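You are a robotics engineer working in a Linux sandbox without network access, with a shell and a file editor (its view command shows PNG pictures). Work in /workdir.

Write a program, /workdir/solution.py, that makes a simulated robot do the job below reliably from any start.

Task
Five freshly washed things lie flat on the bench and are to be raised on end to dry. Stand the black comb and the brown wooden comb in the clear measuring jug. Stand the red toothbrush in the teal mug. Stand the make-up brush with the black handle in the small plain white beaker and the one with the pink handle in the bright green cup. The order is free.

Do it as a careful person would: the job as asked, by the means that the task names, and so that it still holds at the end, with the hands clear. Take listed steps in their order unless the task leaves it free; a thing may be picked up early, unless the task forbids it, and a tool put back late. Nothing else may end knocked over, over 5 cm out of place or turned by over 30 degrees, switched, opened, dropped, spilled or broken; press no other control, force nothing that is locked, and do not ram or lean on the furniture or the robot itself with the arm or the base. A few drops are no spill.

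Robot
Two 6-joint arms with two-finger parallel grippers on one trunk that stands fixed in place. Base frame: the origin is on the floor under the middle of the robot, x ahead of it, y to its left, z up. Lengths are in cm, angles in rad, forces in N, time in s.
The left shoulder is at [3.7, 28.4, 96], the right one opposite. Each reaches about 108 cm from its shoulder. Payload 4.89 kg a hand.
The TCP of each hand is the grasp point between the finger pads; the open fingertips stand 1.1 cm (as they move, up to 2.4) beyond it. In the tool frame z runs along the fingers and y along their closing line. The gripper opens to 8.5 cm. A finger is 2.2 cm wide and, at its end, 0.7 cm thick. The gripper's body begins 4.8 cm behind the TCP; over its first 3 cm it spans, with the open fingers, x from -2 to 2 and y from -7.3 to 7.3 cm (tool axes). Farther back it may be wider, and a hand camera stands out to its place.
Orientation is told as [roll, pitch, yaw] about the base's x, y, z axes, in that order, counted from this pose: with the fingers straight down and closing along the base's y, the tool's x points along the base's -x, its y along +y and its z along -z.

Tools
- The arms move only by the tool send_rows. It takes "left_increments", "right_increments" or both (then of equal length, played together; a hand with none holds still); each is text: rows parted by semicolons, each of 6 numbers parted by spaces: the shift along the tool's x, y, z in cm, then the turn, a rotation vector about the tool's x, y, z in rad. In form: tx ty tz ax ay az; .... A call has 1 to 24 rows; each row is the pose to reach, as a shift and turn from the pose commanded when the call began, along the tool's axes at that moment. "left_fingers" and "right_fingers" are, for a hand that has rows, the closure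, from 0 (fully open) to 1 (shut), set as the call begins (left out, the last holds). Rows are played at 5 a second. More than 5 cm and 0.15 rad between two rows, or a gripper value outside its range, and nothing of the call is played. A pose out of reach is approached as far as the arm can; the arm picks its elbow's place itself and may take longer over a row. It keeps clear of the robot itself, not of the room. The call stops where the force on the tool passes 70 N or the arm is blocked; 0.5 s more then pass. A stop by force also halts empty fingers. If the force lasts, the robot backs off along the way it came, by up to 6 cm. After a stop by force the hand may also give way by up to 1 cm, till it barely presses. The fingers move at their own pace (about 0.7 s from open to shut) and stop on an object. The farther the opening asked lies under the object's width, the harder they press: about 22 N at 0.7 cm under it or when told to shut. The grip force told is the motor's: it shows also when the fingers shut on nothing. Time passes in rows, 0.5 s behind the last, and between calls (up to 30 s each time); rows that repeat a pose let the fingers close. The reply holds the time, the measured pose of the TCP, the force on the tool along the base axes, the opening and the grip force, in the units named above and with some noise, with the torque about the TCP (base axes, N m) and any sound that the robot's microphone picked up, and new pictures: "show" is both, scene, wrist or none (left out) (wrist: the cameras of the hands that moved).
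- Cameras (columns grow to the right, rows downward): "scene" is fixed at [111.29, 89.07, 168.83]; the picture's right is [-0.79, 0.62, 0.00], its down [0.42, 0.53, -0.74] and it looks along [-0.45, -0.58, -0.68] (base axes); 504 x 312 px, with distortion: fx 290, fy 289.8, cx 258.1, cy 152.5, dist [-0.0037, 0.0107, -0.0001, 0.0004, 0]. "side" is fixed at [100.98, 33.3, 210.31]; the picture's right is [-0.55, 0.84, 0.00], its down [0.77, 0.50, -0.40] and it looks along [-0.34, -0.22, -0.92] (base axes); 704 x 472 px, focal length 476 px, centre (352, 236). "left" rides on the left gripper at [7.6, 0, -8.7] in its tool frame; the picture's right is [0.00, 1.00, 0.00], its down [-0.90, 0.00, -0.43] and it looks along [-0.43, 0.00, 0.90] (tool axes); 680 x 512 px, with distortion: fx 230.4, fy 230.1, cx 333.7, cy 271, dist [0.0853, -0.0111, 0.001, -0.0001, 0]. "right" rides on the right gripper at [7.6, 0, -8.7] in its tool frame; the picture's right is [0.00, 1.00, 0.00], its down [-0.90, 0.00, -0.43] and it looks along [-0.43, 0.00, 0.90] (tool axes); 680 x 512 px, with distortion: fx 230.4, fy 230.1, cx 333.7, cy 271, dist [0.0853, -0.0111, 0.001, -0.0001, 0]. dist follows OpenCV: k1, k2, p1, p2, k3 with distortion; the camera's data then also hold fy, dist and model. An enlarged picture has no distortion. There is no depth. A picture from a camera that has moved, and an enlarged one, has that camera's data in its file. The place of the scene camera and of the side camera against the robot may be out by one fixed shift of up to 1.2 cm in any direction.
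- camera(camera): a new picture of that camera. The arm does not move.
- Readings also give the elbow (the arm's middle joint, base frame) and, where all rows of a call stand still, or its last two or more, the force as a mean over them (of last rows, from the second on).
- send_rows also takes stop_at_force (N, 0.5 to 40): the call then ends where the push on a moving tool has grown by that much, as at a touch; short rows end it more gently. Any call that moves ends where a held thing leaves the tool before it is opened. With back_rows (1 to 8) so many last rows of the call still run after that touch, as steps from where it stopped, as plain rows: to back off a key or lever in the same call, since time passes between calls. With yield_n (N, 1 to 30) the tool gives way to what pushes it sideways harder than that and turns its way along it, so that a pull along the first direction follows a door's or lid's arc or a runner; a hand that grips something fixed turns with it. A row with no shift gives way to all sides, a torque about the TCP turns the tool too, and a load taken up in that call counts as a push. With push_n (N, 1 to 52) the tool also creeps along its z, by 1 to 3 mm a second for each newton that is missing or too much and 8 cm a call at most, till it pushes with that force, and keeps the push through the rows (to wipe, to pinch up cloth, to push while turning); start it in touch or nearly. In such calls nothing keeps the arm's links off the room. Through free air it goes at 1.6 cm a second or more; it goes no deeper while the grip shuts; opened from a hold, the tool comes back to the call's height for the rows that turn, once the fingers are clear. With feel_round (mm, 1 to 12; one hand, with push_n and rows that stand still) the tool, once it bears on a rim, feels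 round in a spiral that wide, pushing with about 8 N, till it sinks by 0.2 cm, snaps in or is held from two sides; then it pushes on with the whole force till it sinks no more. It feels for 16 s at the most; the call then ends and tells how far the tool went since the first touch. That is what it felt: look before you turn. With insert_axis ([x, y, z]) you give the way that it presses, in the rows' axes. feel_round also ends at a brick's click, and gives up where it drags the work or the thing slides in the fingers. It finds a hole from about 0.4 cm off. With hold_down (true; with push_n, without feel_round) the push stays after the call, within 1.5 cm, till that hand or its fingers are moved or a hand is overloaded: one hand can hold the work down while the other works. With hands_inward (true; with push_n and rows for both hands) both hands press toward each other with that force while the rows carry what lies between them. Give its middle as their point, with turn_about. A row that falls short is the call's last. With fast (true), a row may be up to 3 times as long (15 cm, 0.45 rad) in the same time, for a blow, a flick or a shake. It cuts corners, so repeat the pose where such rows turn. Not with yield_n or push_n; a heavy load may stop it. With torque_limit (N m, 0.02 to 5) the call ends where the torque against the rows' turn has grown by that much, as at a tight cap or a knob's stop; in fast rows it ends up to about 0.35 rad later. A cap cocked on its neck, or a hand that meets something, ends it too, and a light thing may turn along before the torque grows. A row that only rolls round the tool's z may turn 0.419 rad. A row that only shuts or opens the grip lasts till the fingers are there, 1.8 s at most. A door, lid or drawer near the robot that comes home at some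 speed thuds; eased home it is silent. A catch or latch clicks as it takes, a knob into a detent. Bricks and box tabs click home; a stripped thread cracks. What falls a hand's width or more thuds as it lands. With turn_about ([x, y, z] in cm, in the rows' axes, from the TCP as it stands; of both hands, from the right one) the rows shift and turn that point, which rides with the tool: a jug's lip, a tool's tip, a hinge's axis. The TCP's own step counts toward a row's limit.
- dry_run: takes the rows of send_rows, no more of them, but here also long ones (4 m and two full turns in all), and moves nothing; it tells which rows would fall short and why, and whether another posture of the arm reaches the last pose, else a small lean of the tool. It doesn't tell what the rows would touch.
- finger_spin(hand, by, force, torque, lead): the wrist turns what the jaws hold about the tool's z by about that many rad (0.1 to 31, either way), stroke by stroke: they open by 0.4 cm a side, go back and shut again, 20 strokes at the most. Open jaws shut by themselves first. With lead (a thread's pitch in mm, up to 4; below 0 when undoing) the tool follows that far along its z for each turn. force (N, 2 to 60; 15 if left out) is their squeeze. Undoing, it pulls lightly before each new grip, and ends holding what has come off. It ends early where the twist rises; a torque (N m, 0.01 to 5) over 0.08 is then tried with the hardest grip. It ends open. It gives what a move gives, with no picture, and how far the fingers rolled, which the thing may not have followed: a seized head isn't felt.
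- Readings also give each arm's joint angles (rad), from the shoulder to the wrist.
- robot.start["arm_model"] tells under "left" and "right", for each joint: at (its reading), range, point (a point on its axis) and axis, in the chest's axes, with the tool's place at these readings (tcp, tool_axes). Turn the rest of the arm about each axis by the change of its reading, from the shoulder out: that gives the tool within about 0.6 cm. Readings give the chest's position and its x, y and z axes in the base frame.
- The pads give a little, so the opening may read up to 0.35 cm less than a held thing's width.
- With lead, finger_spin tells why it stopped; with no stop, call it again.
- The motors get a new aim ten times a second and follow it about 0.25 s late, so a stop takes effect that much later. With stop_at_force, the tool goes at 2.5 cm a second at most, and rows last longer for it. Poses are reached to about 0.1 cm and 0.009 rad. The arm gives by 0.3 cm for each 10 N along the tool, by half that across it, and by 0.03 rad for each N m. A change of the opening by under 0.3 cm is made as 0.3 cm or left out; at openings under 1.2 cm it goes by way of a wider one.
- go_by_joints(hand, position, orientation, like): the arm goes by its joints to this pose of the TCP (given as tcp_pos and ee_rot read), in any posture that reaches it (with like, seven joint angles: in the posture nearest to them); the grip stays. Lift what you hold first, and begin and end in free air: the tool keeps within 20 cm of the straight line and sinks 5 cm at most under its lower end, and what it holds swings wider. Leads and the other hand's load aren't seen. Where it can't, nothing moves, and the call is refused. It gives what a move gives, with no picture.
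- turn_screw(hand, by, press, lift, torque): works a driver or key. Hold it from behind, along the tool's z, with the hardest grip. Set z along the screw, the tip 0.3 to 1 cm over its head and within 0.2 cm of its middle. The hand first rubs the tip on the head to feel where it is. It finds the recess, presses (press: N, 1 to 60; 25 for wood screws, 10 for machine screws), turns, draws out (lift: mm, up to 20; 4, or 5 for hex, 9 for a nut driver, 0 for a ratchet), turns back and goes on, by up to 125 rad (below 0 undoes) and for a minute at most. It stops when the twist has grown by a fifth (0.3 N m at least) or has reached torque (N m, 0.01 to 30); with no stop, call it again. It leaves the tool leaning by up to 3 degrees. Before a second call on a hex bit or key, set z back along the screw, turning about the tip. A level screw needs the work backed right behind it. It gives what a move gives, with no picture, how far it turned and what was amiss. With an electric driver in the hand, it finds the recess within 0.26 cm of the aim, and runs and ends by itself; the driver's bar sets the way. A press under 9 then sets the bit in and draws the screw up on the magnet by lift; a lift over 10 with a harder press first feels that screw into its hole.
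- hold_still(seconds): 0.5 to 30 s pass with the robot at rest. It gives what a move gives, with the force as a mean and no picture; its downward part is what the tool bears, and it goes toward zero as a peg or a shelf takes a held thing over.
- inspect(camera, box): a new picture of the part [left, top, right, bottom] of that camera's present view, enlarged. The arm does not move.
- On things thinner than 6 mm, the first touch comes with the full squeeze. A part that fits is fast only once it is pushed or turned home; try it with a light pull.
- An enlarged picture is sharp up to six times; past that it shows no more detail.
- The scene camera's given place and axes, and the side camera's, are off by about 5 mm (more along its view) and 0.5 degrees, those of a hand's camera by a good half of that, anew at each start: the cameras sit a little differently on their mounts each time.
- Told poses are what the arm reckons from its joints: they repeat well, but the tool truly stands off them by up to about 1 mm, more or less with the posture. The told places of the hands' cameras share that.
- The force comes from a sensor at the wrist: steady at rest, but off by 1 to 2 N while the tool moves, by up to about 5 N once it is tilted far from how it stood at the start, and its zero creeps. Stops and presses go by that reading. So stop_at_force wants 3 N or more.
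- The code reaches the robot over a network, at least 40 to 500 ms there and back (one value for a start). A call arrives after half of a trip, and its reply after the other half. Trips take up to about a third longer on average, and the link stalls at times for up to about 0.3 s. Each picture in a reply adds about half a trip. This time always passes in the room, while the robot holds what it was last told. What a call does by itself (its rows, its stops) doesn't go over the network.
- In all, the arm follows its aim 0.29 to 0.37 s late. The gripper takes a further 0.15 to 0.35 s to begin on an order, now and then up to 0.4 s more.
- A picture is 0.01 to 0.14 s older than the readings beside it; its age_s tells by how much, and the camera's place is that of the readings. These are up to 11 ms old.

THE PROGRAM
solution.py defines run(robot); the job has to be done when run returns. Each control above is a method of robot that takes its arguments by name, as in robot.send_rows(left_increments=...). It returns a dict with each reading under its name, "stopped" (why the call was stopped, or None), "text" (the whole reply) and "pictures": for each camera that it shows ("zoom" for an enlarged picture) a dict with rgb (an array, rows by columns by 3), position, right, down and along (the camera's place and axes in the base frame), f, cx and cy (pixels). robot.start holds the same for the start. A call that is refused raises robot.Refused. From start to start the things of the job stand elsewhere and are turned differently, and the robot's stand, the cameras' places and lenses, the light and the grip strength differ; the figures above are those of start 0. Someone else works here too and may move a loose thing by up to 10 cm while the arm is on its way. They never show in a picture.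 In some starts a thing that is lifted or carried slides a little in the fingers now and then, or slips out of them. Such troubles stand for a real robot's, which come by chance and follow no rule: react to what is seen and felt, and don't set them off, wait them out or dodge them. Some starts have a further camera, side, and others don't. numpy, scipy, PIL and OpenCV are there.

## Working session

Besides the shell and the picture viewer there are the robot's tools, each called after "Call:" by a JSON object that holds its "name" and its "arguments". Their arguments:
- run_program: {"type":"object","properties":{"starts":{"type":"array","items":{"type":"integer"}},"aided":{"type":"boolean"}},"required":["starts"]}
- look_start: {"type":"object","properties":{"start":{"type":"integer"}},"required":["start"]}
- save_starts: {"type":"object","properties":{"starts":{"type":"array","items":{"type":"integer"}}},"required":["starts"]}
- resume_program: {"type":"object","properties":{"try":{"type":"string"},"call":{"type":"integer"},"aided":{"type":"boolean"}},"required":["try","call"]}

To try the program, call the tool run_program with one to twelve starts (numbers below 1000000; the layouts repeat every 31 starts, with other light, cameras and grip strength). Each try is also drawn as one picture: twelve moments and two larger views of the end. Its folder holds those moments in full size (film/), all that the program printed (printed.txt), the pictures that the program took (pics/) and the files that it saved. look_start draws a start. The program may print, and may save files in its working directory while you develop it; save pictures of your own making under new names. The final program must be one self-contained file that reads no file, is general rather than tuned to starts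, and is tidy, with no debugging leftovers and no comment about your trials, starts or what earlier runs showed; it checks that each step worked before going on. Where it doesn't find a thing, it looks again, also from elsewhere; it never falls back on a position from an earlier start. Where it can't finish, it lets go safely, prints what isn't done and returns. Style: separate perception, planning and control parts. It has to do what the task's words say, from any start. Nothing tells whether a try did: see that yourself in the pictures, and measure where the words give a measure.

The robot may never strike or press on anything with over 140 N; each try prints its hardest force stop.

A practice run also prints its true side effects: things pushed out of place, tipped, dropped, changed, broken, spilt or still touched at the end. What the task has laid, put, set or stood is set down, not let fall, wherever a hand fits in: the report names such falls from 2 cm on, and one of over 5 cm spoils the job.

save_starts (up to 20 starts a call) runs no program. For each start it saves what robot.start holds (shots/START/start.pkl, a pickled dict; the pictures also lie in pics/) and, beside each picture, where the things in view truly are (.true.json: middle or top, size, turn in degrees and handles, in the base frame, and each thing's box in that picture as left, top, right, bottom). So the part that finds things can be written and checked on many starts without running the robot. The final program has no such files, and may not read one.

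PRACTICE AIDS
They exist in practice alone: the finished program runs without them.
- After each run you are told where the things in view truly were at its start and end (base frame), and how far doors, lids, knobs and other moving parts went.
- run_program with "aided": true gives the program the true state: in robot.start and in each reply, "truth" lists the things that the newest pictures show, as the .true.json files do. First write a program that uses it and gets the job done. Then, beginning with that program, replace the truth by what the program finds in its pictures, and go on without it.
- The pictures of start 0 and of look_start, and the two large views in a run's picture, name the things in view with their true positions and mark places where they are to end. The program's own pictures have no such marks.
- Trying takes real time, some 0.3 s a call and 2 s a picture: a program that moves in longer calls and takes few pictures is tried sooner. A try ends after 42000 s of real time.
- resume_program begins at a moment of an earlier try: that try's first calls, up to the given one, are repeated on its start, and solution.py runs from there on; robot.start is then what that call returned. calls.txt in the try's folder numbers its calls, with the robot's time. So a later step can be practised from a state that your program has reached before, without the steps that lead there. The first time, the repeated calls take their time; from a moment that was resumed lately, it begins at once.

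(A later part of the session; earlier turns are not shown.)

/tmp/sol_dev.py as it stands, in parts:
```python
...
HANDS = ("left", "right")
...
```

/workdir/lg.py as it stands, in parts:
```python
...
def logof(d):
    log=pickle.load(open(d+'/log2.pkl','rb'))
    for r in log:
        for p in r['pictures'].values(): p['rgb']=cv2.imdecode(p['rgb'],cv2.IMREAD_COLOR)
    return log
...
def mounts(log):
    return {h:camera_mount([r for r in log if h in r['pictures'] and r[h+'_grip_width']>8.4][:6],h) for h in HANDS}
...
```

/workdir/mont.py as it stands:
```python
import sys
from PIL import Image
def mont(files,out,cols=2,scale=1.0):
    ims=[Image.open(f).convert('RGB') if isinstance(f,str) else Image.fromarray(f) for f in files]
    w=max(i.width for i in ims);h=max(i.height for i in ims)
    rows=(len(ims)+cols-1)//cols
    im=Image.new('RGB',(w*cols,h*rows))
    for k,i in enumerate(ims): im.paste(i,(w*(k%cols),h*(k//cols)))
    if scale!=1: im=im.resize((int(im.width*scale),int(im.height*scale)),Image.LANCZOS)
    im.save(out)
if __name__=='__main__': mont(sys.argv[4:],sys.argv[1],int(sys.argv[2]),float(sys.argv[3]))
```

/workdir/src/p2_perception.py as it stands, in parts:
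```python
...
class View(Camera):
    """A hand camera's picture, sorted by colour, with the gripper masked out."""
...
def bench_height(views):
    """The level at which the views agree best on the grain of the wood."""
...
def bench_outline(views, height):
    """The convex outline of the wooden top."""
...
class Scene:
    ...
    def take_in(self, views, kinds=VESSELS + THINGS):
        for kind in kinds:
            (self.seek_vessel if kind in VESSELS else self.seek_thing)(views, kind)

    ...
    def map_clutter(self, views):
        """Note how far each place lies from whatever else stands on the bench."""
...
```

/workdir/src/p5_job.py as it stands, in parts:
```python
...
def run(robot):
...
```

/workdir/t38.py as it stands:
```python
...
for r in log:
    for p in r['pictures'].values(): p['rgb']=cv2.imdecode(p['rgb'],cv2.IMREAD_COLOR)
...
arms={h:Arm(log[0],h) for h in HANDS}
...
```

```bash
cd /workdir && cat src/p3_planning.py src/p4_control.py
```

```text
# ======================================================================================
# Planning
# ======================================================================================

ROLL_LIMIT = 2.9            # of the last joint, either way
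TILT_LIMIT = np.radians(68)  # of the tool from straight down
FAR = 5.0                   # gaps beyond this do not matter
HOVER = 9.0                 # how far back along the fingers a grasp is begun
JAW_PLAY = 1.7              # how much wider than a thing the jaws stand open
OVER_RIM = 2.5              # how high over the rim a foot waits before it goes in
DETOUR = 9.0                # the cost of laying a thing down elsewhere to take it anew
ROOMY, CRAMPED = 2.0, 9.0   # the crowding of a way that is well clear, and of one that is not taken
HOPELESS = 40.0             # a plan that costs more than this is not carried out


class Arm:
    """One arm with its elbow up; its measures come from the robot's own model."""

    def __init__(self, start, hand):
        model = start["arm_model"][hand]
        base, _, _, elbow, wrist, fork, flange, tcp = np.array([*model["point"], model["tcp"]])
        _, across, _, _, _, link, pointing = np.array(model["axis"])
        self.base = base + start["chest position"]
        self.upper = np.linalg.norm(np.cross(elbow - base, across))
        self.fore = np.linalg.norm(wrist - elbow)
        self.offset = (fork - base) @ across
        self.link = abs((flange - fork) @ link)
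        self.hand = abs((tcp - fork) @ pointing)

    def wrist(self, positions, pointing):
        """The wrist's centre and the directions of the shoulder's axis and of the wrist's link."""
        centre = positions - self.hand * pointing
        x, y, _ = np.moveaxis(centre - self.base, -1, 0)
        bearing = np.arctan2(y, x) - np.arcsin(self.offset / np.maximum(np.hypot(x, y), 20))
        across = heading(bearing + np.pi / 2)
        return centre, across, unit(np.cross(pointing, across))

    def span(self, positions, pointing):
        """The line from the shoulder to the forearm's end."""
        centre, across, link = self.wrist(positions, pointing)
        return centre - self.link * link - self.offset * across - self.base

    def slack(self, poses):
        """How much farther the arm could stretch."""
        return self.upper + self.fore - np.linalg.norm(self.span(poses[..., :3, 3], poses[..., :3, 2]), axis=-1)

    def roll(self, poses):
        link = self.wrist(poses[..., :3, 3], poses[..., :3, 2])[2]
        return np.arctan2((link * poses[..., :3, 1]).sum(-1), -(link * poses[..., :3, 0]).sum(-1))

    def poses(self, positions, pointing, roll):
        """Tool poses from the fingers' direction and the last joint's angle."""
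        link = self.wrist(positions, pointing)[2]
        x = -(np.cos(roll)[..., None] * link + np.sin(roll)[..., None] * np.cross(pointing, link))
        return frame(positions, np.stack([x, np.cross(pointing, x), pointing], -1))

    def within_reach(self, poses):
        """The poses, drawn level toward the shoulder where the arm would be stretched out."""
        span = self.span(poses[..., :3, 3], poses[..., :3, 2])
        most = np.sqrt(np.maximum((self.upper + self.fore - 0.7) ** 2 - span[..., 2:] ** 2, 0))
        level = span * [1, 1, 0]
        return shifted(poses, -unit(level) * np.maximum(np.linalg.norm(level, axis=-1, keepdims=True) - most, 0))

    def strain(self, poses):
        """A cost that rises steeply toward the ends of the arm's range."""
        tilt = np.arccos(np.clip(-poses[..., 2, 2], -1, 1))
        margins = [(self.slack(poses) - 0.5) / 1.0, (ROLL_LIMIT - abs(self.roll(poses))) / 0.08, (TILT_LIMIT - tilt) / 0.15]
        return sum(np.where(margin < 0, 1e3, 3 * np.exp(-abs(margin))) for margin in margins)

    def spheres(self, poses):
        """Spheres that fill the arm, from the shoulder to the wrist."""
        pointing = poses[..., :3, 2]
        centre, across, link = self.wrist(poses[..., :3, 3], pointing)
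        span = self.span(poses[..., :3, 3], pointing)
        length = np.linalg.norm(span, axis=-1, keepdims=True)
        along = np.minimum((length ** 2 + self.upper ** 2 - self.fore ** 2) / (2 * length), self.upper)
        elbow = self.base + unit(span) * along + np.cross(unit(span), across) * np.sqrt(self.upper ** 2 - along ** 2)
        end, fork = self.base + span, centre - self.link * link
        return np.concatenate([chain(self.base + self.offset * across, elbow + self.offset * across, 6.5, 6),
                               chain(elbow, end, 4.5, 9), chain(end - 0.15 * (fork - end), fork, 4.4, 4),
                               chain(fork - 2 * link, centre, 4.4, 4),
                               chain(centre - 2 * pointing, centre + 7 * pointing, 4.3, 3)], -2)


def body_spheres(arm, pose, opening):
    """Spheres that fill an arm and its hand."""
    return np.vstack([arm.spheres(pose), carried(pose, hand_spheres(opening))])


def wall_distance(vessel, points):
    """How far points lie from a vessel's wall."""
    kind = vessel.kind
    radius = np.linalg.norm(points[..., :2] - vessel.centre[:2], axis=-1) - kind.base + kind.wall / 2
    rise, flare = points[..., 2] - vessel.centre[2], kind.rim - kind.base
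    share = np.clip((radius * flare + rise * kind.height) / (flare ** 2 + kind.height ** 2), 0, 1)
    return np.hypot(radius - share * flare, rise - share * kind.height) - kind.wall / 2


class Obstacles:
    """Everything that a hand, its arm and its load have to keep clear of."""

    def __init__(self, scene, but=None, more=()):
        self.scene = scene
        self.groups = [vessel.fittings() for vessel in scene.vessels.values() if vessel.handles]
        self.groups += [thing.spheres() for thing in scene.things.values() if thing.kind is not but]
        self.groups += list(more)

    def gaps(self, spheres):
        """The least gap of each set of spheres (..., n, 4) to what has a known shape."""
        centres, radii = spheres[..., :3], spheres[..., 3]
        gaps = np.full(radii.shape, FAR)
        for vessel in self.scene.vessels.values():
            gaps = np.minimum(gaps, wall_distance(vessel, centres) - radii)
        for group in self.groups:
            low, high = (group[:, :3] - group[:, 3:]).min(0), (group[:, :3] + group[:, 3:]).max(0)
            near = np.maximum(low - centres, centres - high).max(-1) < gaps + radii
            gaps[near] = np.minimum(gaps[near], (cdist(centres[near], group[:, :3]) - group[:, 3]).min(1) - radii[near])
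        return gaps.min(-1)

    def crowding(self, spheres, grounded=False):
        """A cost of being near things. The clutter's shape is only roughly known, so it counts softly."""
        cost = 10 * np.exp(-self.gaps(spheres) / 0.6)
        cost += 3 * np.exp(-np.minimum((self.scene.clutter(spheres[..., :3]) - spheres[..., 3]).min(-1), FAR))
        if not grounded:
            cost += 10 * np.exp(-((spheres[..., 2] - spheres[..., 3]).min(-1) - self.scene.height) / 0.4)
        return cost

    def cost(self, arm, poses, opening, load=None, load_weight=1.0):
        """The crowding of each tool pose."""
        cost = self.crowding(carried(poses, pad_spheres(opening)), grounded=True)
        for spheres in (carried(poses, gripper_spheres(opening)), carried(poses, CAMERA_SPHERES), arm.spheres(poses)):
            cost += self.crowding(spheres)
        return cost if load is None else cost + load_weight * self.crowding(carried(poses, load.spheres()), grounded=True)


def route(obstacles, arm, start, goal, opening, load=None):
    """A path of tool poses that goes up, across and down, as low as is well clear; and its crowding."""
    ends = np.array([start, goal])
    share = np.r_[np.zeros(8), np.linspace(0, 1, 40), np.ones(8)]
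    lifted = np.r_[np.linspace(0, 1, 8, endpoint=False), np.ones(40), np.linspace(1, 0, 9)[1:]]
    blend = np.c_[1 - share, share]
    direct, pointing, roll = blend @ ends[:, :3, 3], unit(blend @ ends[:, :3, 2]), blend @ arm.roll(ends)
    options = []
    for extra in (None, 0, 4, 8, 13, 19, 26):
        rise = 0 if extra is None else lifted * (ends[:, 2, 3].max() + extra - direct[:, 2])
        path = arm.within_reach(arm.poses(direct + np.multiply.outer(rise, UP), pointing, roll))
        path[[0, -1]] = ends
        crowding = obstacles.cost(arm, path, opening, load)
        added = np.max(crowding - np.where(share < 0.5, crowding[0], crowding[-1]) * (1 - lifted))
        options.append((10 * added + 0.1 * np.max(rise) + crowding.mean(), added, path))
        if added < 0.1:
            break
    _, added, path = min(options, key=lambda option: option[0])
    return path, added


def backed(poses, distance):
    """The poses drawn back along the fingers."""
    return shifted(poses, -distance * poses[..., :3, 2])


# ---- Where to put a thing ------------------------------------------------------------

@dataclass
class Goal:
    """A pose, or a stack of poses, to bring a thing to: down from entry above it, then across by press."""
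    pose: np.ndarray
    press: np.ndarray
    cost: np.ndarray
    entry: float

    def __getitem__(self, index):
        return Goal(self.pose[index], self.press[index], self.cost[index], self.entry)

    def tool(self, load, height=None):
        """The tool's pose at the goal or, given a height, on the way down to it."""
        face = np.diag([1.0, -1, -1, 1]) if load.hold[2, 2] > 0 else np.eye(4)
        tool = self.pose @ face @ np.linalg.inv(load.hold)
        return tool if height is None else shifted(tool, height * UP - self.press)


def standing_goals(kind, vessel):
    """Ways to lean a thing on a vessel's rim, steeply enough for its foot not to skid."""
    shape = vessel.kind
    spins = [0] if kind.flat else [0, -0.4, 0.4, -0.8, 0.8]
    bearing, lean, spin, gap = combos(np.radians(np.arange(0, 360, 15)), np.radians([10, 13, 16, 19]), spins, [0.2, 0.9]).T
    out, depth = heading(bearing), shape.height - shape.floor
    foot = shape.rim - shape.wall - 0.8 - depth * np.tan(lean)
    poses = leaning_poses(kind, vessel, np.c_[out[:, :2] * foot[:, None], bearing, spin, gap])
    cost = 3 * gap + (spin / 0.6) ** 2 + 15 * abs(lean - np.radians(11))
    return Goal(poses, out * (np.maximum(foot, 0.6) * (gap < 0.5))[:, None], cost, depth + OVER_RIM)


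def lying_goals(obstacles, kind, place):
    """Ways to lay a thing flat near a place, with room round its head for a hand."""
    scene = obstacles.scene
    x, y, angle = combos(np.arange(-32, 33, 4), np.arange(-32, 33, 4), np.radians(np.arange(0, 360, 30))).T
    rows = np.c_[x + place[0], y + place[1], 0 * x + scene.height + kind.level + 0.1, angle, 0 * x + kind.slope]
    poses = lying_poses(kind, rows, 1)
    good = inset(scene.outline, transform(poses, np.array([[0, 0, 0], [kind.length, 0, 0]]))).min(1) > 4
    head = kind.grips[0]
    room = np.vstack([chain([0, 0, 0], [kind.length, 0, 0], 2.5, 8), chain([head + 4, -5, 9], [head + 4, 5, 9], 4, 3)])
    cost = obstacles.crowding(carried(poses[good], room), grounded=True) + 0.06 * np.hypot(x, y)[good]
    return Goal(poses[good], np.zeros((good.sum(), 3)), cost, 3.0)[np.argsort(cost)[:300]]


def plan_placing(obstacles, arm, load, goals):
    """The best of the goals for a held thing, with its whole cost; or None."""
    def strain(goals):
        return np.max([arm.strain(goals.tool(load, height)) for height in (None, goals.entry)], 0) \
            + arm.strain(arm.within_reach(backed(goals.tool(load), HOVER)))

    def crowding_there(goals):
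        return obstacles.cost(arm, goals.tool(load), load.width + JAW_PLAY)

    def crowding_on_the_way(goals):
        down = np.array([goals.tool(load, height) for height in np.linspace(0, goals.entry, 5)])
        away = np.array([backed(goals.tool(load), distance) for distance in (3, 6, HOVER)])
        return obstacles.cost(arm, down, load.width, load, 0.3).max(0) + obstacles.cost(arm, away, load.width + JAW_PLAY).max(0)

    for added, kept in ((strain, 300), (crowding_there, 40), (crowding_on_the_way, 1)):
        if not len(goals.cost):
            return None
        goals = replace(goals, cost=goals.cost + added(goals))
        goals = goals[np.argsort(goals.cost)[:min(kept, (goals.cost < HOPELESS).sum())]]
    return goals[0] if len(goals.cost) else None


# ---- How to take a thing -------------------------------------------------------------

def grasp_styles(thing, for_standing):
    """Rows of (grip's place, lean over the head, roll about the thing, camera's turn), and a cost of each."""
    kind = thing.kind
    if abs(thing.pose[2, 0]) > 0.6:
        rolls = [0, 180] if kind.flat else np.arange(-180, 180, 30)
    else:
        rolls = [0] if kind.flat else [-18, -12, -6, 0, 6, 12, 18]
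    if for_standing:
        grips, leans = kind.grips, [0, 12, 20, 28, 36, 44]
    else:
        grips = [x for x in np.arange(1.5, kind.length - 1.4, 1.5) if np.ptp(kind.width(x + np.array([-1.3, 0, 1.3]))) < 0.4]
        leans = [-45, -30, -15, 0, 15, 30, 45]
    rows = combos(grips, np.radians(leans), np.radians(rolls), [0, np.pi])
    grip, lean, roll, camera = rows.T
    cost = (roll / 0.17) ** 2 * (abs(thing.pose[2, 0]) <= 0.6)
    if for_standing:
        return rows, cost + ((lean - 0.48) / 0.3) ** 2 + 2.5 * (camera > 0)
    return rows, cost + (lean / 0.6) ** 2 + ((grip - kind.length / 2) / 5) ** 2


def grasp_poses(thing, styles, floor):
    """Tool poses that pinch a thing across its width, with the pads as far round it as the floor allows."""
    kind, (grip, lean, roll, camera) = thing.kind, styles.T
    along = thing.pose[:3, 0]
    side = thing.pose[:3, 1] * (1 if thing.pose[2, 2] > 0 else -1) if kind.flat else unit(np.cross(UP, along))
    axes = np.stack([along, side, np.cross(along, side)], -1) @ turn(roll[:, None] * [1, 0, 0]) \
        @ turn(lean[:, None] * [0, 1, 0]) @ TOOL_DOWN @ turn(camera[:, None] * UP)
    width = kind.width(grip)
    overhang = abs(axes[:, 2, 0]) * PAD_HALF_WIDTH + abs(axes[:, 2, 1]) * ((width + JAW_PLAY) / 2 + PAD_THICKNESS)
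    depth = np.minimum((thing.point(grip)[:, 2] - floor - overhang) / np.maximum(-axes[:, 2, 2], 0.1), 1.0)
    half = PAD_HALF_WIDTH / np.cos(lean)
    covered = np.clip((depth + 0.2) / np.maximum(abs(np.sin(lean)), 1e-3), -half, half)
    centres = thing.point(grip + np.sign(lean) * (covered - half) / 2) + np.outer(np.mean(kind.edges(grip), 0), thing.pose[:3, 1])
    return frame(centres - axes[:, :, 2] * (fingertip(width) - depth)[:, None], axes)


def lowest_pad(tool, opening):
    corners = combos([-PAD_HALF_WIDTH, PAD_HALF_WIDTH], np.array([-1, 1]) * (opening / 2 + PAD_THICKNESS), [fingertip(opening)])
    return transform(tool, corners)[:, 2].min()


def pinched(hand, thing, tool, grip):
    """The load that a thing makes once the pads have centred it between them."""
    kind, hold = thing.kind, np.linalg.inv(tool) @ thing.pose
    along = unit(hold[:3, 0] * [1, 0, 1])
    across = np.array([0, np.sign(hold[1, 1] if kind.flat else -along[0]), 0])
    foot = (hold[:3, 3] + grip * hold[:3, 0]) * [1, 0, 1] - grip * along - np.mean(kind.edges(grip)) * across
    return Load(hand, kind, frame(foot, np.stack([along, across, np.cross(along, across)], -1)), float(kind.width(grip)))


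@dataclass
class Plan:
    hand: str
    style: np.ndarray       # a row of grasp_styles
    for_standing: bool      # else the thing is only moved to a place with more room
    cost: float

    @property
    def grip(self):
        return self.style[0]

    def grasp(self, thing, floor):
        return grasp_poses(thing, self.style[None], floor)[0]


def plan_grasp(obstacles, arms, thing, goals, for_standing):
    """The hand and grasp that serve best both to take a thing and to bring it to a goal, or None."""
    floor = obstacles.scene.height
    styles, liking = grasp_styles(thing, for_standing)
    tools, widths = grasp_poses(thing, styles, floor), thing.kind.width(styles[:, 0])
    stages = np.array([backed(tools, distance) for distance in (0, 3, 6, HOVER)])
    plans = []
    for hand, arm in arms.items():
        cost = liking + arm.strain(stages[:2]).max(0) + 1e3 * (abs(arm.roll(stages[-1])) > ROLL_LIMIT)
        for width in np.unique(widths[cost < HOPELESS]):
            these = (widths == width) & (cost < HOPELESS)
            cost[these] += obstacles.cost(arm, arm.within_reach(stages[:, these]), width + JAW_PLAY).max(0)
        plans += [Plan(hand, styles[i], for_standing, cost[i]) for i in np.flatnonzero(cost < HOPELESS)]
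    best = None
    for plan in sorted(plans, key=lambda plan: plan.cost)[:24]:
        if best and plan.cost + goals.cost.min() + 1 > best.cost:
            break
        load = pinched(plan.hand, thing, plan.grasp(thing, floor), plan.grip)
        goal = plan_placing(obstacles, arms[plan.hand], load, goals)
        if goal and plan.cost + goal.cost < (best.cost if best else HOPELESS):
            best = replace(plan, cost=plan.cost + goal.cost)
    return best


def plan_move(scene, arms, kind, detours):
    """The best way to go on with a thing: straight to its vessel, or first to a place with more room."""
    thing, obstacles = scene.things[kind], Obstacles(scene, kind)
    direct = plan_grasp(obstacles, arms, thing, standing_goals(kind, scene.vessels[kind.vessel]), True)
    margin = DETOUR * (1 + detours)
    if direct and direct.cost < margin + 3:
        return direct
    detour = plan_grasp(obstacles, arms, thing, lying_goals(obstacles, kind, thing.middle), False)
    return detour if not direct or (detour and detour.cost + margin < direct.cost) else direct


# ---- Where to look from --------------------------------------------------------------

def plan_looks(obstacles, arm, target, screens, eyes=(), facing=UP * 0):
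    """A few roomy tool poses, each after its cost, whose camera sees a point past the screening spheres.

    They keep away from eyes that have looked already, and look along the line of facing if they can.
    """
    bearing, pitch, distance, roll = combos(np.radians(np.arange(0, 360, 20)), np.radians([38, 52, 66, 80]),
                                            [28, 35, 43], [-1.5, 0, 1.5]).T
    sight = heading(bearing) * np.cos(pitch)[:, None] - UP * np.sin(pitch)[:, None]
    eye = target - distance[:, None] * sight
    poses = arm.poses(eye - CAMERA_PLACE[2] * sight, sight, roll)
    poses = shifted(poses, eye - transform(poses, CAMERA_PLACE[None])[:, 0])
    cost = arm.strain(poses) + ((pitch - 0.95) / 0.4) ** 2 + (distance - 28) / 8 + 0.2 * abs(roll)
    cost += 6 * (np.linalg.norm(facing) - abs(sight @ facing)) + np.maximum(abs(eye[:, 1] - arm.base[1]) - 55, 0) / 4
    for used in eyes:
        cost += 12 * np.exp(-(np.linalg.norm(eye - used, axis=1) / 16) ** 2)
    good = np.argsort(cost)[:200]
    poses, cost = poses[good], cost[good]
    for spheres in (carried(poses, hand_spheres(JAW_MAX)), arm.spheres(poses)):
        cost += obstacles.crowding(spheres + [0, 0, 0, 2.5])
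    if len(screens):
        lines = chain(eye[good], target - 7 * sight[good], 0, 12)[..., :3]
        gaps = (cdist(lines.reshape(-1, 3), screens[:, :3]) - screens[:, 3]).reshape(len(good), -1).min(1)
        cost += 6 * ramp(gaps, 5, 0)
    return [(cost[i], poses[i]) for i in peaks(eye[good], -cost, 5, 8.0) if cost[i] < HOPELESS]

# ======================================================================================
# Control
# ======================================================================================

MOST_ROWS = 24
SETTLING_ROWS = 2
TURN_PER_CM = 0.03          # a turn of this many rad takes as long as a shift of 1 cm
FREE, LADEN, CAREFUL, CREEP = 3.4, 2.2, 0.5, 0.08   # paces, in cm per row
BUMP, TOUCH = 7.0, 4.0      # forces that end a careful move and a feeling move


class Setback(Exception):
    """A step did not work out."""


class Blocked(Setback):
    """A hand did not get where it was to go."""


def paced(path, pace):
    """A path's poses, one for each row of the given pace, with a gentle start and end."""
    turns = Rotation.from_matrix(path[:, :3, :3])
    steps = np.maximum(np.linalg.norm(np.diff(path[:, :3, 3], axis=0), axis=1),
                       (turns[:-1].inv() * turns[1:]).magnitude() / TURN_PER_CM)
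    marks = np.r_[0, np.cumsum(steps + 1e-6)]
    weights = np.r_[0.5, np.ones(int(marks[-1] / pace)), 0.5]
    at = np.minimum(marks[-1] * np.cumsum(weights) / weights.sum(), marks[-1])
    positions = np.stack([np.interp(at, marks, path[:, axis, 3]) for axis in range(3)], -1)
    return frame(positions, Slerp(marks, turns)(at).as_matrix())


class Hands:
    """Plays paths of tool poses on the robot and keeps its newest reading."""

    def __init__(self, robot):
        self.robot, self.reading = robot, robot.start

    def pose(self, hand):
        return tool_pose(self.reading, hand)

    def opening(self, hand):
        return float(np.clip(self.reading[hand + "_grip_width"], 0, JAW_MAX))

    def pictures(self, hands):
        self.play({hand: self.pose(hand)[None] for hand in hands}, show="wrist")
        return self.reading

    def play(self, poses, **options):
        for hand, path in poses.items():
            local = np.linalg.inv(self.pose(hand)) @ path
            rows = np.c_[local[:, :3, 3], Rotation.from_matrix(local[:, :3, :3]).as_rotvec()]
            options[hand + "_increments"] = "; ".join(" ".join(f"{value:.4f}" for value in row) for row in rows)
        try:
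            self.reading = self.robot.send_rows(**options)
        except self.robot.Refused as refusal:
            raise Blocked(f"a move was refused: {refusal}") from refusal

    def follow(self, paths, pace, **options):
        """Move hands through their poses, together; tell whether they got through without a stop."""
        paths = {hand: paced(np.array([self.pose(hand), *path]), pace) for hand, path in paths.items()}
        count = max(map(len, paths.values()))
        for rows in np.array_split(np.arange(count), -(-count // (MOST_ROWS - SETTLING_ROWS))):
            rows = np.r_[rows, [rows[-1]] * SETTLING_ROWS]
            self.play({hand: path[np.minimum(rows, len(path) - 1)] for hand, path in paths.items()}, **options)
            if self.reading["stopped"] or any(self.distance(hand, path[min(rows[-1], len(path) - 1)]) > 1.5
                                              for hand, path in paths.items()):
                return False
        return True

    def distance(self, hand, pose):
        return float(np.linalg.norm(self.pose(hand)[:3, 3] - pose[:3, 3]))

    def move(self, hand, pose, pace, **options):
        return self.follow({hand: [pose]}, pace, **options)

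    def set_jaws(self, hand, opening):
        if abs(self.opening(hand) - opening) > 0.25:
            self.play({hand: np.array([self.pose(hand)] * 5)}, **{hand + "_fingers": 1 - opening / JAW_MAX})
```

```bash
cd /workdir && cat src/p5_job.py; cat t38.py; cat lg.py; cat devlog.py
```

```text
# ======================================================================================
# The job
# ======================================================================================

def look_pose(x, y, z, tilt=0.0, yaw=0.0):
    return frame([x, y, z], turn([0, -tilt, 0]) @ turn(yaw * UP) @ TOOL_DOWN)


SURVEY = (
    {"left": look_pose(68, 10, 120), "right": look_pose(68, -62, 120)},
    {"left": look_pose(68, 36, 120), "right": look_pose(68, -36, 120)},
    {"left": look_pose(68, 62, 120), "right": look_pose(68, -10, 120)},
    {"left": look_pose(89, 52, 116, 0.35, -1.57), "right": look_pose(86, -11, 116, 0.4, 1.57)},
    {"left": look_pose(87, 15, 116, 0.4, -1.57), "right": look_pose(89, -48, 116, 0.35, 1.57)},
)
PARKED = {"left": look_pose(55, 58, 122), "right": look_pose(55, -58, 122)}
ALOFT = 112.0               # from this height on a hand is over all that stands in the job
MOST_TRIES = 6              # for each thing
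MOST_LOOKS = 4              # for each approach


def other(hand):
    return HANDS[1 - HANDS.index(hand)]


class Job:
    def __init__(self, robot):
        self.hands = Hands(robot)
        self.arms = {hand: Arm(robot.start, hand) for hand in HANDS}
        self.mounts = {}        # of the cameras
        self.scene = None
        self.load = None
        self.felt = False       # whether a hand has felt the bench's height
        self.places = {}        # over which each thing was last known to be
        self.strayed = set()    # vessels that were noticed away from their places

    # ---- Getting about ----

    def body(self, hand):
        return body_spheres(self.arms[hand], self.hands.pose(hand), self.hands.opening(hand))

    def load_of(self, hand):
        return self.load if self.load and self.load.hand == hand else None

    def bulk(self, hand, pose):
        """Spheres that fill an arm, its hand and its load at a pose."""
        body, load = body_spheres(self.arms[hand], pose, self.hands.opening(hand)), self.load_of(hand)
        return np.vstack([body, carried(pose, load.spheres())]) if load else body

    def obstacles(self, hand, others=()):
        """What a hand has to keep clear of; the other hand counts where it is and at the given poses."""
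        poses = [self.hands.pose(other(hand)), *others]
        return Obstacles(self.scene, None, [self.bulk(other(hand), pose) + [0, 0, 0, 3.0] for pose in poses])

    def way(self, hand, goal):
        """A hand's path to a goal, and its crowding."""
        hands = self.hands
        return route(self.obstacles(hand), self.arms[hand], hands.pose(hand), goal, hands.opening(hand), self.load_of(hand))

    def travel(self, hand, goal, limit=CRAMPED):
        if self.hands.distance(hand, goal) < 0.3 and np.allclose(self.hands.pose(hand)[:3, :3], goal[:3, :3], atol=0.02):
            return
        path, crowding = self.way(hand, goal)
        if crowding > 2: print('  crowded way', hand, round(crowding, 1), limit)  #DEV
        if crowding > limit:
            raise Blocked(f"the {hand} hand has no clear way")
        arrived = self.hands.follow({hand: path}, LADEN if self.load_of(hand) else FREE)
        self.check_grip()
        if not arrived:
            print('  held up', hand, self.hands.reading['stopped'], [l[:150] for l in self.hands.reading['text'].split('\n') if 'short' in l])  #DEV
            raise Blocked(f"the {hand} hand was held up on its way")

    def go_looking(self, options):
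        """Bring a hand to the cheapest of the (cost, pose, hand) options that it has a roomy way to; give that hand."""
        for _, pose, hand in sorted(options, key=lambda option: option[0]):
            with suppress(Blocked):
                self.hands.set_jaws(hand, JAW_MAX)
                self.travel(hand, pose, ROOMY)
                return hand
        return None

    def feel(self, hand, poses, pace=CAREFUL, force=BUMP):
        """Move with a light touch; tell whether the hand got through."""
        arrived = self.hands.follow({hand: poses}, pace, stop_at_force=force)
        self.check_grip()
        return arrived

    def check_grip(self):
        load = self.load
        if load:
            self.places[load.kind] = Thing(load.kind, self.hands.pose(load.hand) @ load.hold).middle
            if self.hands.opening(load.hand) < min(0.5 * load.width, 0.25):
                self.load = None
                note('slip', hand=load.hand, kind=load.kind)  #DEV
                raise Setback("it slipped out of the fingers")

    def withdraw(self, hand):
        """Draw an empty hand back along its fingers."""
        pose = self.hands.pose(hand)
        self.hands.move(hand, self.arms[hand].within_reach(backed(pose, 2.5)), CAREFUL)
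        self.hands.move(hand, self.arms[hand].within_reach(backed(pose, HOVER)), LADEN)

    def park(self):
        """Bring both hands straight up and then aside."""
        for hand in sorted(HANDS, key=lambda hand: self.hands.distance(hand, PARKED[hand])):
            pose = self.hands.pose(hand)
            with suppress(Blocked):
                self.travel(hand, self.arms[hand].within_reach(shifted(pose, max(ALOFT - pose[2, 3], 0) * UP)))
            self.travel(hand, PARKED[hand])
            self.hands.set_jaws(hand, JAW_MAX)

    # ---- Looking ----

    def look(self, *hands):
        reading = self.hands.pictures(hands)
        note('look', hands=hands, scene=self.scene, load=self.load)  #DEV
        self.check_grip()
        views = [View(reading, hand, self.mounts[hand]) for hand in hands]
        for view, hand in zip(views, hands):
            view.mask(self.body(other(hand)), 0.2)
        return views

    def look_around(self, place, hands=HANDS, count=3):
        """Near views of a place from several sides, taken by whichever of the given hands gets there best."""
        views = []
        for _ in range(count):
            eyes = [view.eye for view in views]
            hand = self.go_looking([(*look, hand) for hand in hands for look in plan_looks(
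                self.obstacles(hand), self.arms[hand], place, self.body(other(hand)), eyes)])
            views += self.look(hand) if hand else []
        return views

    def sweep(self):
        """Views of the whole bench from above."""
        readings = [] if self.mounts else [self.hands.reading]
        for poses in SURVEY:
            self.hands.follow({hand: [pose] for hand, pose in poses.items()}, FREE)
            readings.append(self.hands.pictures(HANDS))
            note('sweep')  #DEV
        self.hands.follow({hand: [pose] for hand, pose in PARKED.items()}, FREE)
        self.mounts = self.mounts or {hand: camera_mount(readings, hand) for hand in HANDS}
        return [View(reading, hand, self.mounts[hand]) for reading in readings[-len(SURVEY):] for hand in HANDS]

    def survey(self):
        """Find all vessels and things anew; what does not show clearly is looked for from nearer."""
        if self.scene:
            self.park()
        views = self.sweep()
        if not self.scene:
            height = bench_height(views)
            self.scene = Scene(height, bench_outline(views, height))
        scene = self.scene
        scene.take_in(views)
        scene.map_clutter(views)
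        print('survey', round(scene.height, 2), [round(v.score, 2) for v in scene.vessels.values()], [(k.name[:7], round(t.score, 2), int(scene.stands(k))) for k, t in scene.things.items()])  #DEV
        for kind in THINGS:
            thing = scene.things.get(kind)
            if kind in self.places and not scene.stands(kind) and not (thing and thing.score > PLAINLY_SEEN):
                place = (thing.middle if thing else self.places[kind]) * [1, 1, 0] + scene.height * UP
                scene.seek_fallen(self.look_around(place + 3 * UP) or views, kind, place)
                print('  fallen', kind.name, kind in scene.things and (scene.things[kind].score, scene.things[kind].middle.round(1), scene.things[kind].pose[:3, 0].round(2)))  #DEV
                self.park()
        if scene.missing():
            for place in scene.spread():
                views += self.look_around(place, count=2)
                self.park()
            scene.take_in(views, scene.missing())
        self.places.update({kind: thing.middle for kind, thing in scene.things.items()})

    def mind_vessels(self, views):
        """Break off a step if the views plainly show that a vessel has been moved."""
        for kind, vessel in self.scene.vessels.items():
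            found = kind not in self.strayed and best_of([vessel_near(views, vessel)], VESSEL_PLAINLY_SEEN)
            if found and found.offset(vessel) > 2.5:
                self.strayed.add(kind)
                self.scene.vessels[kind] = replace(found, handles=vessel.handles)
                raise Setback(f"the {kind.name} has been moved")

    def sight(self, hand, thing):
        """Where a thing is now, as a hand's camera shows it."""
        scene, views = self.scene, self.look(hand)
        self.mind_vessels(views)
        seen = scene.seek_near(views, thing)
        if not seen:
            raise Setback("it is no longer where it was")
        self.places[thing.kind] = seen.middle
        if seen.offset(thing) > 0.8 or seen.score < 0.7: print('  sight', round(seen.score, 2), round(seen.offset(thing), 1))  #DEV
        return seen

    # ---- Taking ----

    def approach(self, kind, detours):
        """Bring a hand's open pads round a thing, following it if it is moved; give the plan."""
        hands, scene = self.hands, self.scene
        for _ in range(MOST_LOOKS):
            thing, plan = scene.things[kind], plan_move(scene, self.arms, kind, detours)
            if not plan:
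                raise Setback("no hand can get at it")
            if plan.cost > 12 or not plan.for_standing: print('  plan', kind.name, plan.hand, plan.style.round(2), plan.for_standing, round(plan.cost))  #DEV
            hand = plan.hand
            self.travel(other(hand), PARKED[other(hand)])
            hands.set_jaws(hand, kind.width(plan.grip) + JAW_PLAY)
            self.travel(hand, self.arms[hand].within_reach(backed(plan.grasp(thing, scene.height), HOVER)))
            seen = self.sight(hand, thing)
            if seen.offset(thing) > 1.5:
                continue
            grasp = plan.grasp(seen, scene.height)
            hands.move(hand, backed(grasp, 4), LADEN)
            try:
                if self.feel(hand, [shifted(grasp, UP)]) and self.sight(hand, seen).offset(seen) < 1.2:
                    return plan
            except Setback:
                self.withdraw(hand)
                raise
            self.withdraw(hand)
        raise Setback("the hand did not get round it")

    def touch_down(self, plan, kind):
        """Lower the pads until they rest beside a thing; the first touch tells the bench's true height."""
        hands, scene, hand = self.hands, self.scene, plan.hand
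        thing = scene.things[kind]
        grasp = plan.grasp(thing, scene.height)
        if lowest_pad(grasp, hands.opening(hand)) > scene.height + 0.4:
            self.feel(hand, [grasp], CREEP, TOUCH)
            return
        hands.move(hand, shifted(grasp, (0.5 if self.felt else 0.9) * UP), CAREFUL)
        if self.feel(hand, [shifted(grasp, -(0.8 if self.felt else 1.2) * UP)], CREEP, TOUCH):
            print('  no touch')  #DEV
            return
        rise = lowest_pad(hands.pose(hand), hands.opening(hand)) + 0.05 - scene.height
        if abs(rise) > 0.15 or not self.felt: print('  touch', round(rise, 2), round(scene.height + rise, 2))  #DEV
        if not self.felt or rise < 0:
            scene.raise_by(rise)
        self.felt = True
        hands.move(hand, shifted(hands.pose(hand), 0.14 * UP), CREEP)

    def take(self, kind, detours):
        """Pinch a thing and lift it clear; give the plan."""
        hands, scene = self.hands, self.scene
        plan = self.approach(kind, detours)
        hand = plan.hand
        self.touch_down(plan, kind)
        hands.set_jaws(hand, 0)
        thing, pose = scene.things[kind], hands.pose(hand)
        load = pinched(hand, thing, pose, plan.grip)
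        if not max(0.25, load.width - 0.7) < hands.opening(hand) < load.width + 0.7:
            print('  width', hands.opening(hand))  #DEV
            hands.set_jaws(hand, load.width + JAW_PLAY)
            self.withdraw(hand)
            raise Setback("the fingers missed it")
        self.load = load
        del scene.things[kind]
        self.feel(hand, [shifted(pose, 1.5 * UP)])
        for vessel in scene.vessels.values():
            if np.linalg.norm((thing.point(np.array([0, kind.length])) - vessel.centre), axis=1).min() < vessel.kind.base:
                self.feel(hand, [shifted(pose, (vessel.kind.height + OVER_RIM) * UP)])
        self.travel(hand, self.arms[hand].within_reach(shifted(hands.pose(hand), 3 * UP)))
        return plan

    # ---- Putting ----

    def post_watcher(self, goal):
        """Bring the idle hand's camera to where it sees the held thing go to its goal."""
        hand, watcher = self.load.hand, other(self.load.hand)
        over, there = goal.tool(self.load, goal.entry), goal.tool(self.load)
        poses = [*self.way(hand, over)[0][::3], over, there, backed(there, HOVER)]
        screens = np.vstack([body_spheres(self.arms[hand], pose, self.load.width) for pose in poses[-3:]])
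        target = goal.pose[:3, 3] + (goal.entry - 1) * UP
        looks = plan_looks(self.obstacles(watcher, poses), self.arms[watcher], target, screens, facing=over[:3, 1])
        if not looks or looks[0][0] > 10: print('  watcher', looks and round(looks[0][0], 1))  #DEV
        self.go_looking([(*look, watcher) for look in looks])

    def hold_is_steady(self, views):
        """Tell whether the held thing still sits in the fingers as was thought; if not, note how it does."""
        load, tool = self.load, self.hands.pose(self.load.hand)
        seen = best_of([refit_held(views, load, tool, self.scene.vessels.values())], HELD_SEEN)
        self.log += f" h{seen.score if seen else 0:.2f} {seen.offset(Thing(load.kind, tool @ load.hold)) if seen else 0:.1f}"  #DEV
        if not seen or seen.offset(Thing(load.kind, tool @ load.hold)) < 1.0:
            return True
        self.load = replace(load, hold=np.linalg.inv(tool) @ seen.pose)
        return False

    def vessel_is_there(self, views, trusted):
        """Tell whether the held thing's vessel still stands where it did; if it does not show, whether it is trusted to."""
        load = self.load
        vessel = self.scene.vessels[load.kind.vessel]
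        for view in views:
            view.mask(carried(self.hands.pose(load.hand), load.spheres()), 0.3)
        found = vessel_near(views, vessel)
        self.log += f" v{found.score if found else 0:.2f} {found.offset(vessel) if found else 0:.1f}"  #DEV
        return found.offset(vessel) < 1.2 if found else trusted

    def refind_vessel(self):
        kind = self.load.kind.vessel
        vessel = self.scene.vessels[kind]
        views = self.look_around(vessel.centre + vessel.kind.height / 2 * UP, [other(self.load.hand)])
        self.scene.seek_vessel(views, kind)
        if kind not in self.scene.vessels:
            self.scene.vessels[kind] = vessel
            raise Setback(f"the {kind.name} is no longer where it was")
        print('  vessel moved', (self.scene.vessels[kind].centre - vessel.centre).round(1), self.scene.vessels[kind].score)  #DEV

    def lower(self, goal, views, trusted):
        """Lower the held thing to its goal while its vessel stays in place; tell whether it got there."""
        hand, tool = self.load.hand, partial(goal.tool, self.load)
        if not (self.vessel_is_there(views, trusted) and self.feel(hand, [tool(goal.entry - OVER_RIM - 2)])):
            return False
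        if not self.vessel_is_there(self.look(*HANDS), trusted):
            return False
        if not self.feel(hand, [tool(0.8)]):
            return self.hands.distance(hand, tool(0.8)) < 1.2
        self.feel(hand, [shifted(tool(), 0.5 * UP)])
        self.feel(hand, [tool()], CREEP, TOUCH)
        return True

    def insert(self):
        """Bring the held thing over its vessel and down to the floor, watching both."""
        hand, kind, refound = self.load.hand, self.load.kind, False
        for _ in range(MOST_LOOKS):
            goals = standing_goals(kind, self.scene.vessels[kind.vessel])
            goal = plan_placing(Obstacles(self.scene), self.arms[hand], self.load, goals)
            if not goal:
                raise Setback("it cannot be stood up as it is held")
            self.post_watcher(goal)
            over = goal.tool(self.load, goal.entry)
            try:
                self.travel(hand, over, ROOMY)
            except Blocked:
                self.travel(other(hand), PARKED[other(hand)])
                self.travel(hand, over)
                self.post_watcher(goal)
            views = self.look(*HANDS)
            if self.hold_is_steady(views):
                if self.lower(goal, views, refound):
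                    return
                self.feel(hand, [over])
                self.refind_vessel()
                refound = True
        raise Setback("it did not go in")

    def let_go(self):
        load, self.load = self.load, None
        self.scene.things[load.kind] = Thing(load.kind, self.hands.pose(load.hand) @ load.hold)
        self.hands.set_jaws(load.hand, load.width + JAW_PLAY)
        self.withdraw(load.hand)

    def lay_down(self):
        """Put the held thing flat on a free part of the bench."""
        load, hand = self.load, self.load.hand
        self.travel(other(hand), PARKED[other(hand)])
        obstacles = self.obstacles(hand)
        goal = plan_placing(obstacles, self.arms[hand], load, lying_goals(obstacles, load.kind, self.places[load.kind]))
        if not goal:
            raise Setback("there is no room to lay it down")
        self.travel(hand, goal.tool(load, goal.entry))
        if self.feel(hand, [goal.tool(load, 0.8)]):
            self.feel(hand, [goal.tool(load, -0.2)], CREEP, TOUCH)
        self.let_go()
        self.scene.things[load.kind].score = 1.0

    def stand(self, kind):
        """Stand one thing in its vessel, and see that it stands."""
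        scene, detours = self.scene, 0
        self.log = kind.name[:7]  #DEV
        while not self.take(kind, detours).for_standing:
            self.lay_down()
            detours += 1
            if detours > 2:
                raise Setback("it cannot be taken near its head")
        self.insert()
        self.let_go()
        standing = scene.in_its_vessel(self.look(*HANDS), kind)
        print(self.log, 'st %.2f' % (standing.score if standing else 0))  #DEV
        if not scene.note_thing(kind, [standing], STANDING_SEEN):
            raise Setback("it does not show in its vessel")

    def free_hands(self):
        """Get rid of a load gently: on a free place if that can be done, else on whatever is under it."""
        if self.load:
            try:
                self.lay_down()
            except Setback:
                if self.load:
                    pose = self.hands.pose(self.load.hand)
                    self.hands.move(self.load.hand, shifted(pose, (self.scene.height - pose[2, 3]) * UP), CAREFUL, stop_at_force=TOUCH)
                    self.let_go()

    def work(self):
        """Stand up what can be stood up, until a survey finds nothing more to do."""
        tries, surveyed = dict.fromkeys(THINGS, 0), False
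        for _ in range(3 * MOST_TRIES * len(THINGS)):
            try:
                if not surveyed:
                    self.free_hands()
                    self.survey()
                    surveyed, fresh = True, True
                waiting = [kind for kind in THINGS if kind in self.scene.things and kind.vessel in self.scene.vessels
                           and not self.scene.stands(kind) and tries[kind] < MOST_TRIES]
                if not waiting:
                    if fresh:
                        return
                    surveyed = False
                    continue
                kind, fresh = min(waiting, key=lambda kind: tries[kind] // 2), False
                tries[kind] += 1
                self.stand(kind)
            except Setback as setback:
                print(getattr(self, 'log', ''))  #DEV
                print(f"Setback: {setback}. Looking at the bench again.")
                surveyed = False


def run(robot):
    job = Job(robot)
    job.work()
    for step in (job.free_hands, job.park):
        try:
            step()
        except Setback as setback:
            print(f"The hands may not be clear: {setback}.")
    undone = [kind for kind in THINGS if not job.scene.stands(kind)]
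    for kind in undone:
        print(f"Not done: the {kind.name} is not seen standing in the {kind.vessel.name}.")
    if not undone:
        print("All five things are seen standing in their vessels.")
import resource,sys,time
rss('python')
exec(open('/workdir/lg.py').read()); rss('imports')
log=pickle.load(open(sys.argv[1]+'/log2.pkl','rb'))[:20]
for r in log:
    for p in r['pictures'].values(): p['rgb']=cv2.imdecode(p['rgb'],cv2.IMREAD_COLOR)
rss('log'); m=mounts(log); rss('mounts'); sw=[i for i,r in enumerate(log) if len(r['pictures'])==2 and i][:5]
vs=[View(log[j],h,m[h]) for j in sw for h in HANDS]; rss('views')
H=bench_height(vs); s=Scene(H,bench_outline(vs,H)); rss('height'); s.take_in(vs,VESSELS); rss('vessels'); s.take_in(vs,THINGS); rss('things'); s.map_clutter(vs); rss('clutter')
print(H,[round(v.score,2) for v in s.vessels.values()],[round(v.score,2) for v in s.things.values()])
del vs; rss('freed')
arms={h:Arm(log[0],h) for h in HANDS}
for k in THINGS[:1]+THINGS[3:4]: p=plan_move(s,arms,k,0); rss('plan')
import pickle,glob,cv2,numpy as np,sys,time
from mont import mont
for f in('p0_base','p1_models','p2_perception','p3_planning'): exec(open(f'/workdir/src/{f}.py').read())
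KN={k.name:k for k in THINGS+VESSELS}
def logof(d):
    log=pickle.load(open(d+'/log2.pkl','rb'))
    for r in log:
        for p in r['pictures'].values(): p['rgb']=cv2.imdecode(p['rgb'],cv2.IMREAD_COLOR)
    return log
def notes(log,*tags): return [(r,t,n) for r in log for t,n in r.get('notes',[]) if not tags or t in tags]
def mounts(log):
    return {h:camera_mount([r for r in log if h in r['pictures'] and r[h+'_grip_width']>8.4][:6],h) for h in HANDS}
def thing_of(d): return Thing(**{**d,'kind':KN[d['kind']]})
def vessel_of(d):
    d=dict(d)
    if 'handle' in d: h=d.pop('handle'); d['handles']=(h,) if 'jug' in d['kind'] else ()
    return Vessel(**{**d,'kind':KN[d['kind']]})
def tves(x): return Vessel(TV[x['name']],np.r_[x['top'][:2],86.0],(np.radians(x['yaw']),) if 'jug' in x['name'] else ())
def true_thing(r,kind,near=None):
    nm={'comb':'comb','brush':'make-up brush','toothbrush':'toothbrush'}[kind.name.split()[-1]]
    c=[x for x in r.get('truth',[]) if x['name']==nm and 'size' in x and abs(x['size'][0]-kind.length)<1.5]
    if near is not None: c.sort(key=lambda x:np.linalg.norm(x['centre']-near))
    return c[0] if c else None
def load_of(d): return Load(**{**d,'kind':KN[d['kind']]})
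def tpose(x,kind):
    yaw=np.radians(x['yaw'])+(np.pi if kind.flat else 0); t=np.radians(x.get('tilt',0))
    return x['centre'],yaw,t
def draw(img,view,th,col,s=1,off=(0,0)):
    x=np.linspace(0,th.kind.length,30); lo,hi=th.kind.edges(x)
    rows=np.c_[np.r_[x,x[::-1]],np.r_[np.ones(30),-np.ones(30)],np.zeros(60),np.zeros(60)]
    P=pattern_points(th.kind,rows,th.pose[None],view.eye)[0]; u,v=view.pixels(P)
    cv2.polylines(img,[np.round(np.c_[(u+.5-off[0])*s-.5,(v+.5-off[1])*s-.5]).astype(np.int32)],True,col,1,cv2.LINE_AA)
def crop(r,h,view,pt,half=90,s=3,masked=True):
    rgb=r['pictures'][h]['rgb'].copy()
    if masked: rgb[view.open<0.5]=(rgb[view.open<0.5]*0.7+[0,0,70]).astype(np.uint8)
    u,v=view.pixels(pt[None]); u=int(np.clip(u[0],half,680-half)); v=int(np.clip(v[0],half,512-half))
    return cv2.resize(rgb[v-half:v+half,u-half:u+half],None,fx=s,fy=s,interpolation=cv2.INTER_CUBIC),(u-half,v-half)
def views_of(r,m,arms,hands=HANDS):
    vs=[View(r,h,m[h]) for h in hands]
    for v,h in zip(vs,hands):
        o=HANDS[1-HANDS.index(h)]; v.mask(body_spheres(arms[o],tool_pose(r,o),r[o+'_grip_width']),0.2)
    return vs
def true_axis(x,kind):
    yaw=np.radians(x['yaw'])+(np.pi if kind.flat else 0); t=np.radians(x.get('tilt',0))
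    return heading(yaw)*np.cos(t)+UP*np.sin(t)
def foot_err(th,x):
    if not x: return -1
    a=true_axis(x,th.kind); b=a*[-1,-1,1]
    return min(np.linalg.norm(th.point(0)-(np.array(x['centre'])-q*th.kind.length/2)) for q in ((a,b) if th.kind.flat else (a,)))
def sheet(ims,cols=4,out='v.png'):
    rows=[np.hstack(ims[j:j+cols]+[ims[0]*0]*(cols-len(ims[j:j+cols]))) for j in range(0,len(ims),cols)]
    cv2.imwrite(out,np.vstack(rows)[...,::-1])
TV={'bench jug':JUG,'rinse beaker':BEAKER,'tooth mug':MUG,'soda cup':CUP}
def first_survey(d):
    """views of the first sweep, true vessels"""
    if glob.glob(d+'/log2.pkl'): log=logof(d)
    else: log=pickle.load(open(d+'/log.pkl','rb'))
    m=mounts(log); sw=[i for i,r in enumerate(log) if len(r['pictures'])==2 and i][:5]
    if 'truth' not in log[0]:
        lay=int(d.split('start')[1])%31; tr=[x for f in glob.glob(f'/workdir/shots/{lay}/pics/*.true.json') for x in (lambda j:j if isinstance(j,list) else j.get('things',[]))(__import__('json').load(open(f)))]
    else: tr=[x for r in log[:sw[-1]+1] for x in r['truth']]
    ves={TV[x['name']]:tves(x) for x in tr if 'top' in x and x['name'] in TV}
    return [View(log[j],h,m[h]) for j in sw for h in HANDS],ves,[(log[j],h) for j in sw for h in HANDS]
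def scene_of(d):
    s=Scene(d['height'],d['outline'],{KN[k]:vessel_of(v) for k,v in d['vessels'].items()},{KN[k]:thing_of(v) for k,v in d['things'].items()}); s.room=np.full((2,2,2),9.); return s
# appended to the development build: records the replies, and strips the truth from what the program sees
import pickle as _pickle
_LOG=[]
def _plain(v):
    if isinstance(v,(ThingKind,VesselKind)): return v.name
    if isinstance(v,(Thing,Vessel,Scene,Load)): return {k:_plain(x) for k,x in v.__dict__.items() if k!='room'}
    if isinstance(v,dict): return {_plain(k):_plain(x) for k,x in v.items()}
    return v
def note(tag,**kw): _LOG[-1].setdefault('notes',[]).append((tag,_plain(kw)))
class _Spy:
    def __init__(s,r): s.r=r; s.start=r.start; s.Refused=r.Refused; _LOG.append(dict(r.start))
    def __getattr__(s,n):
        def f(**kw):
            out=getattr(s.r,n)(**kw); rec=dict(out); rec['call']=(n,{k:v for k,v in kw.items() if 'increments' not in k}); _LOG.append(rec); return out
        return f
_run=run
def run(robot):
    try: _run(_Spy(robot))
    finally:
        import cv2
        for r in _LOG:
            r['pictures']={k:{**p,'rgb':cv2.imencode('.png',p['rgb'])[1]} for k,p in (r.get('pictures') or {}).items() if k in('left','right','zoom')}
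        _pickle.dump(_LOG,open('log2.pkl','wb'))
```

```bash
cd /workdir && cat ed.py && cat > t39.py <<'EOF'
exec(open('/workdir/lg.py').read())
import cProfile,pstats
log=logof(sys.argv[1])[:20]
m=mounts(log); sw=[i for i,r in enumerate(log) if len(r['pictures'])==2 and i][:5]
vs=[View(log[j],h,m[h]) for j in sw for h in HANDS]
H=bench_height(vs); s=Scene(H,bench_outline(vs,H))
def go():
    s.take_in(vs); s.map_clutter(vs)
cProfile.run('go()','/tmp/prof'); pstats.Stats('/tmp/prof').sort_stats('cumtime').print_stats(22)
print(H,[round(v.score,2) for v in s.vessels.values()],[round(v.score,2) for v in s.things.values()])
EOF
python3 t39.py runs/015_start86 | cut -c1-130 | tail -32; grep -n "layers\[" src/*.py | cut -c1-170 | grep -v '^src/p2_perception.py:\(6\|7\)[0-9]:'
```

```text
class Ed:
    def __init__(s,p): s.p=f'/workdir/src/{p}.py'; s.s=open(s.p).read()
    def rep(s,a,b):
        assert s.s.count(a)==1,(s.s.count(a),a); s.s=s.s.replace(a,b); return s
    def between(s,a,b,new):
        i=s.s.index(a); j=s.s.index(b,i) if b else len(s.s); s.s=s.s[:i]+new+s.s[j:]; return s
    def __enter__(s): return s
    def __exit__(s,t,*a):
        if t is None: open(s.p,'w').write(s.s)

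         2189684 function calls (2189176 primitive calls) in 18.120 seconds

   Ordered by: cumulative time
   List reduced from 346 to 22 due to restriction <22>

   ncalls  tottime  percall  cumtime  percall filename:lineno(function)
        1    0.000    0.000   18.120   18.120 {built-in method builtins.exec}
        1    0.000    0.000   18.120   18.120 <string>:1(<module>)
        1    0.000    0.000   18.120   18.120 /workdir/t39.py:7(go)
        1    0.000    0.000   16.411   16.411 <string>:649(take_in)
        5    0.000    0.000   15.109    3.022 <string>:683(seek_thing)
     5429    0.042    0.000   10.930    0.002 <string>:133(locate)
        5    1.899    0.380   10.452    2.090 <string>:497(find_lying)
     3060    3.452    0.001    8.837    0.003 <string>:121(hides)
     3297    0.004    0.000    7.114    0.002 <string>:142(sample)
       14    0.039    0.003    6.804    0.486 <string>:225(fused)
      465    0.123    0.000    5.443    0.012 <string>:459(thing_scores)
        5    0.000    0.000    4.656    0.931 <string>:678(in_its_vessel)
        5    0.000    0.000    4.656    0.931 <string>:596(find_standing)
       80    0.007    0.000    4.642    0.058 <string>:609(scores)
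       41    0.002    0.000    3.801    0.093 <string>:158(polish)
    25542    3.230    0.000    3.230    0.000 {method 'reduce' of 'numpy.ufunc' objects}
    11314    0.008    0.000    2.881    0.000 {method 'sum' of 'numpy.ndarray' objects}
    12240    2.733    0.000    2.733    0.000 <string>:127(outside)
    15376    0.097    0.000    2.118    0.000 <string>:29(lookup)
     5769    1.720    0.000    1.722    0.000 <string>:94(pixels)
        1    0.055    0.055    1.709    1.709 <string>:712(map_clutter)


85.75 [0.64, 0.74, 0.64, 0.46] [0.74, 0.8, 0.73, 0.79, 0.93]
src/p2_perception.py:80:    layers["bristle"] = np.maximum(0.5 * layers["red"], band(a, -0.3, -0.2, 0.2, 0.4) * band(b, -0.55, -0.42, -0.18, -0.1))
src/p2_perception.py:144:        return lookup(self.layers[layer], *pixels), seen
src/p2_perception.py:268:            tones[i][:, near] = lookup(view.layers["tone"], u, v)
src/p2_perception.py:269:            wood[:, near] += seen[i][:, near] * lookup(view.layers["wood"], u, v)
src/p2_perception.py:469:            values = np.array([lookup(view.layers[look], *pixels) for look in LOOKS.get(colour, [colour])])
```

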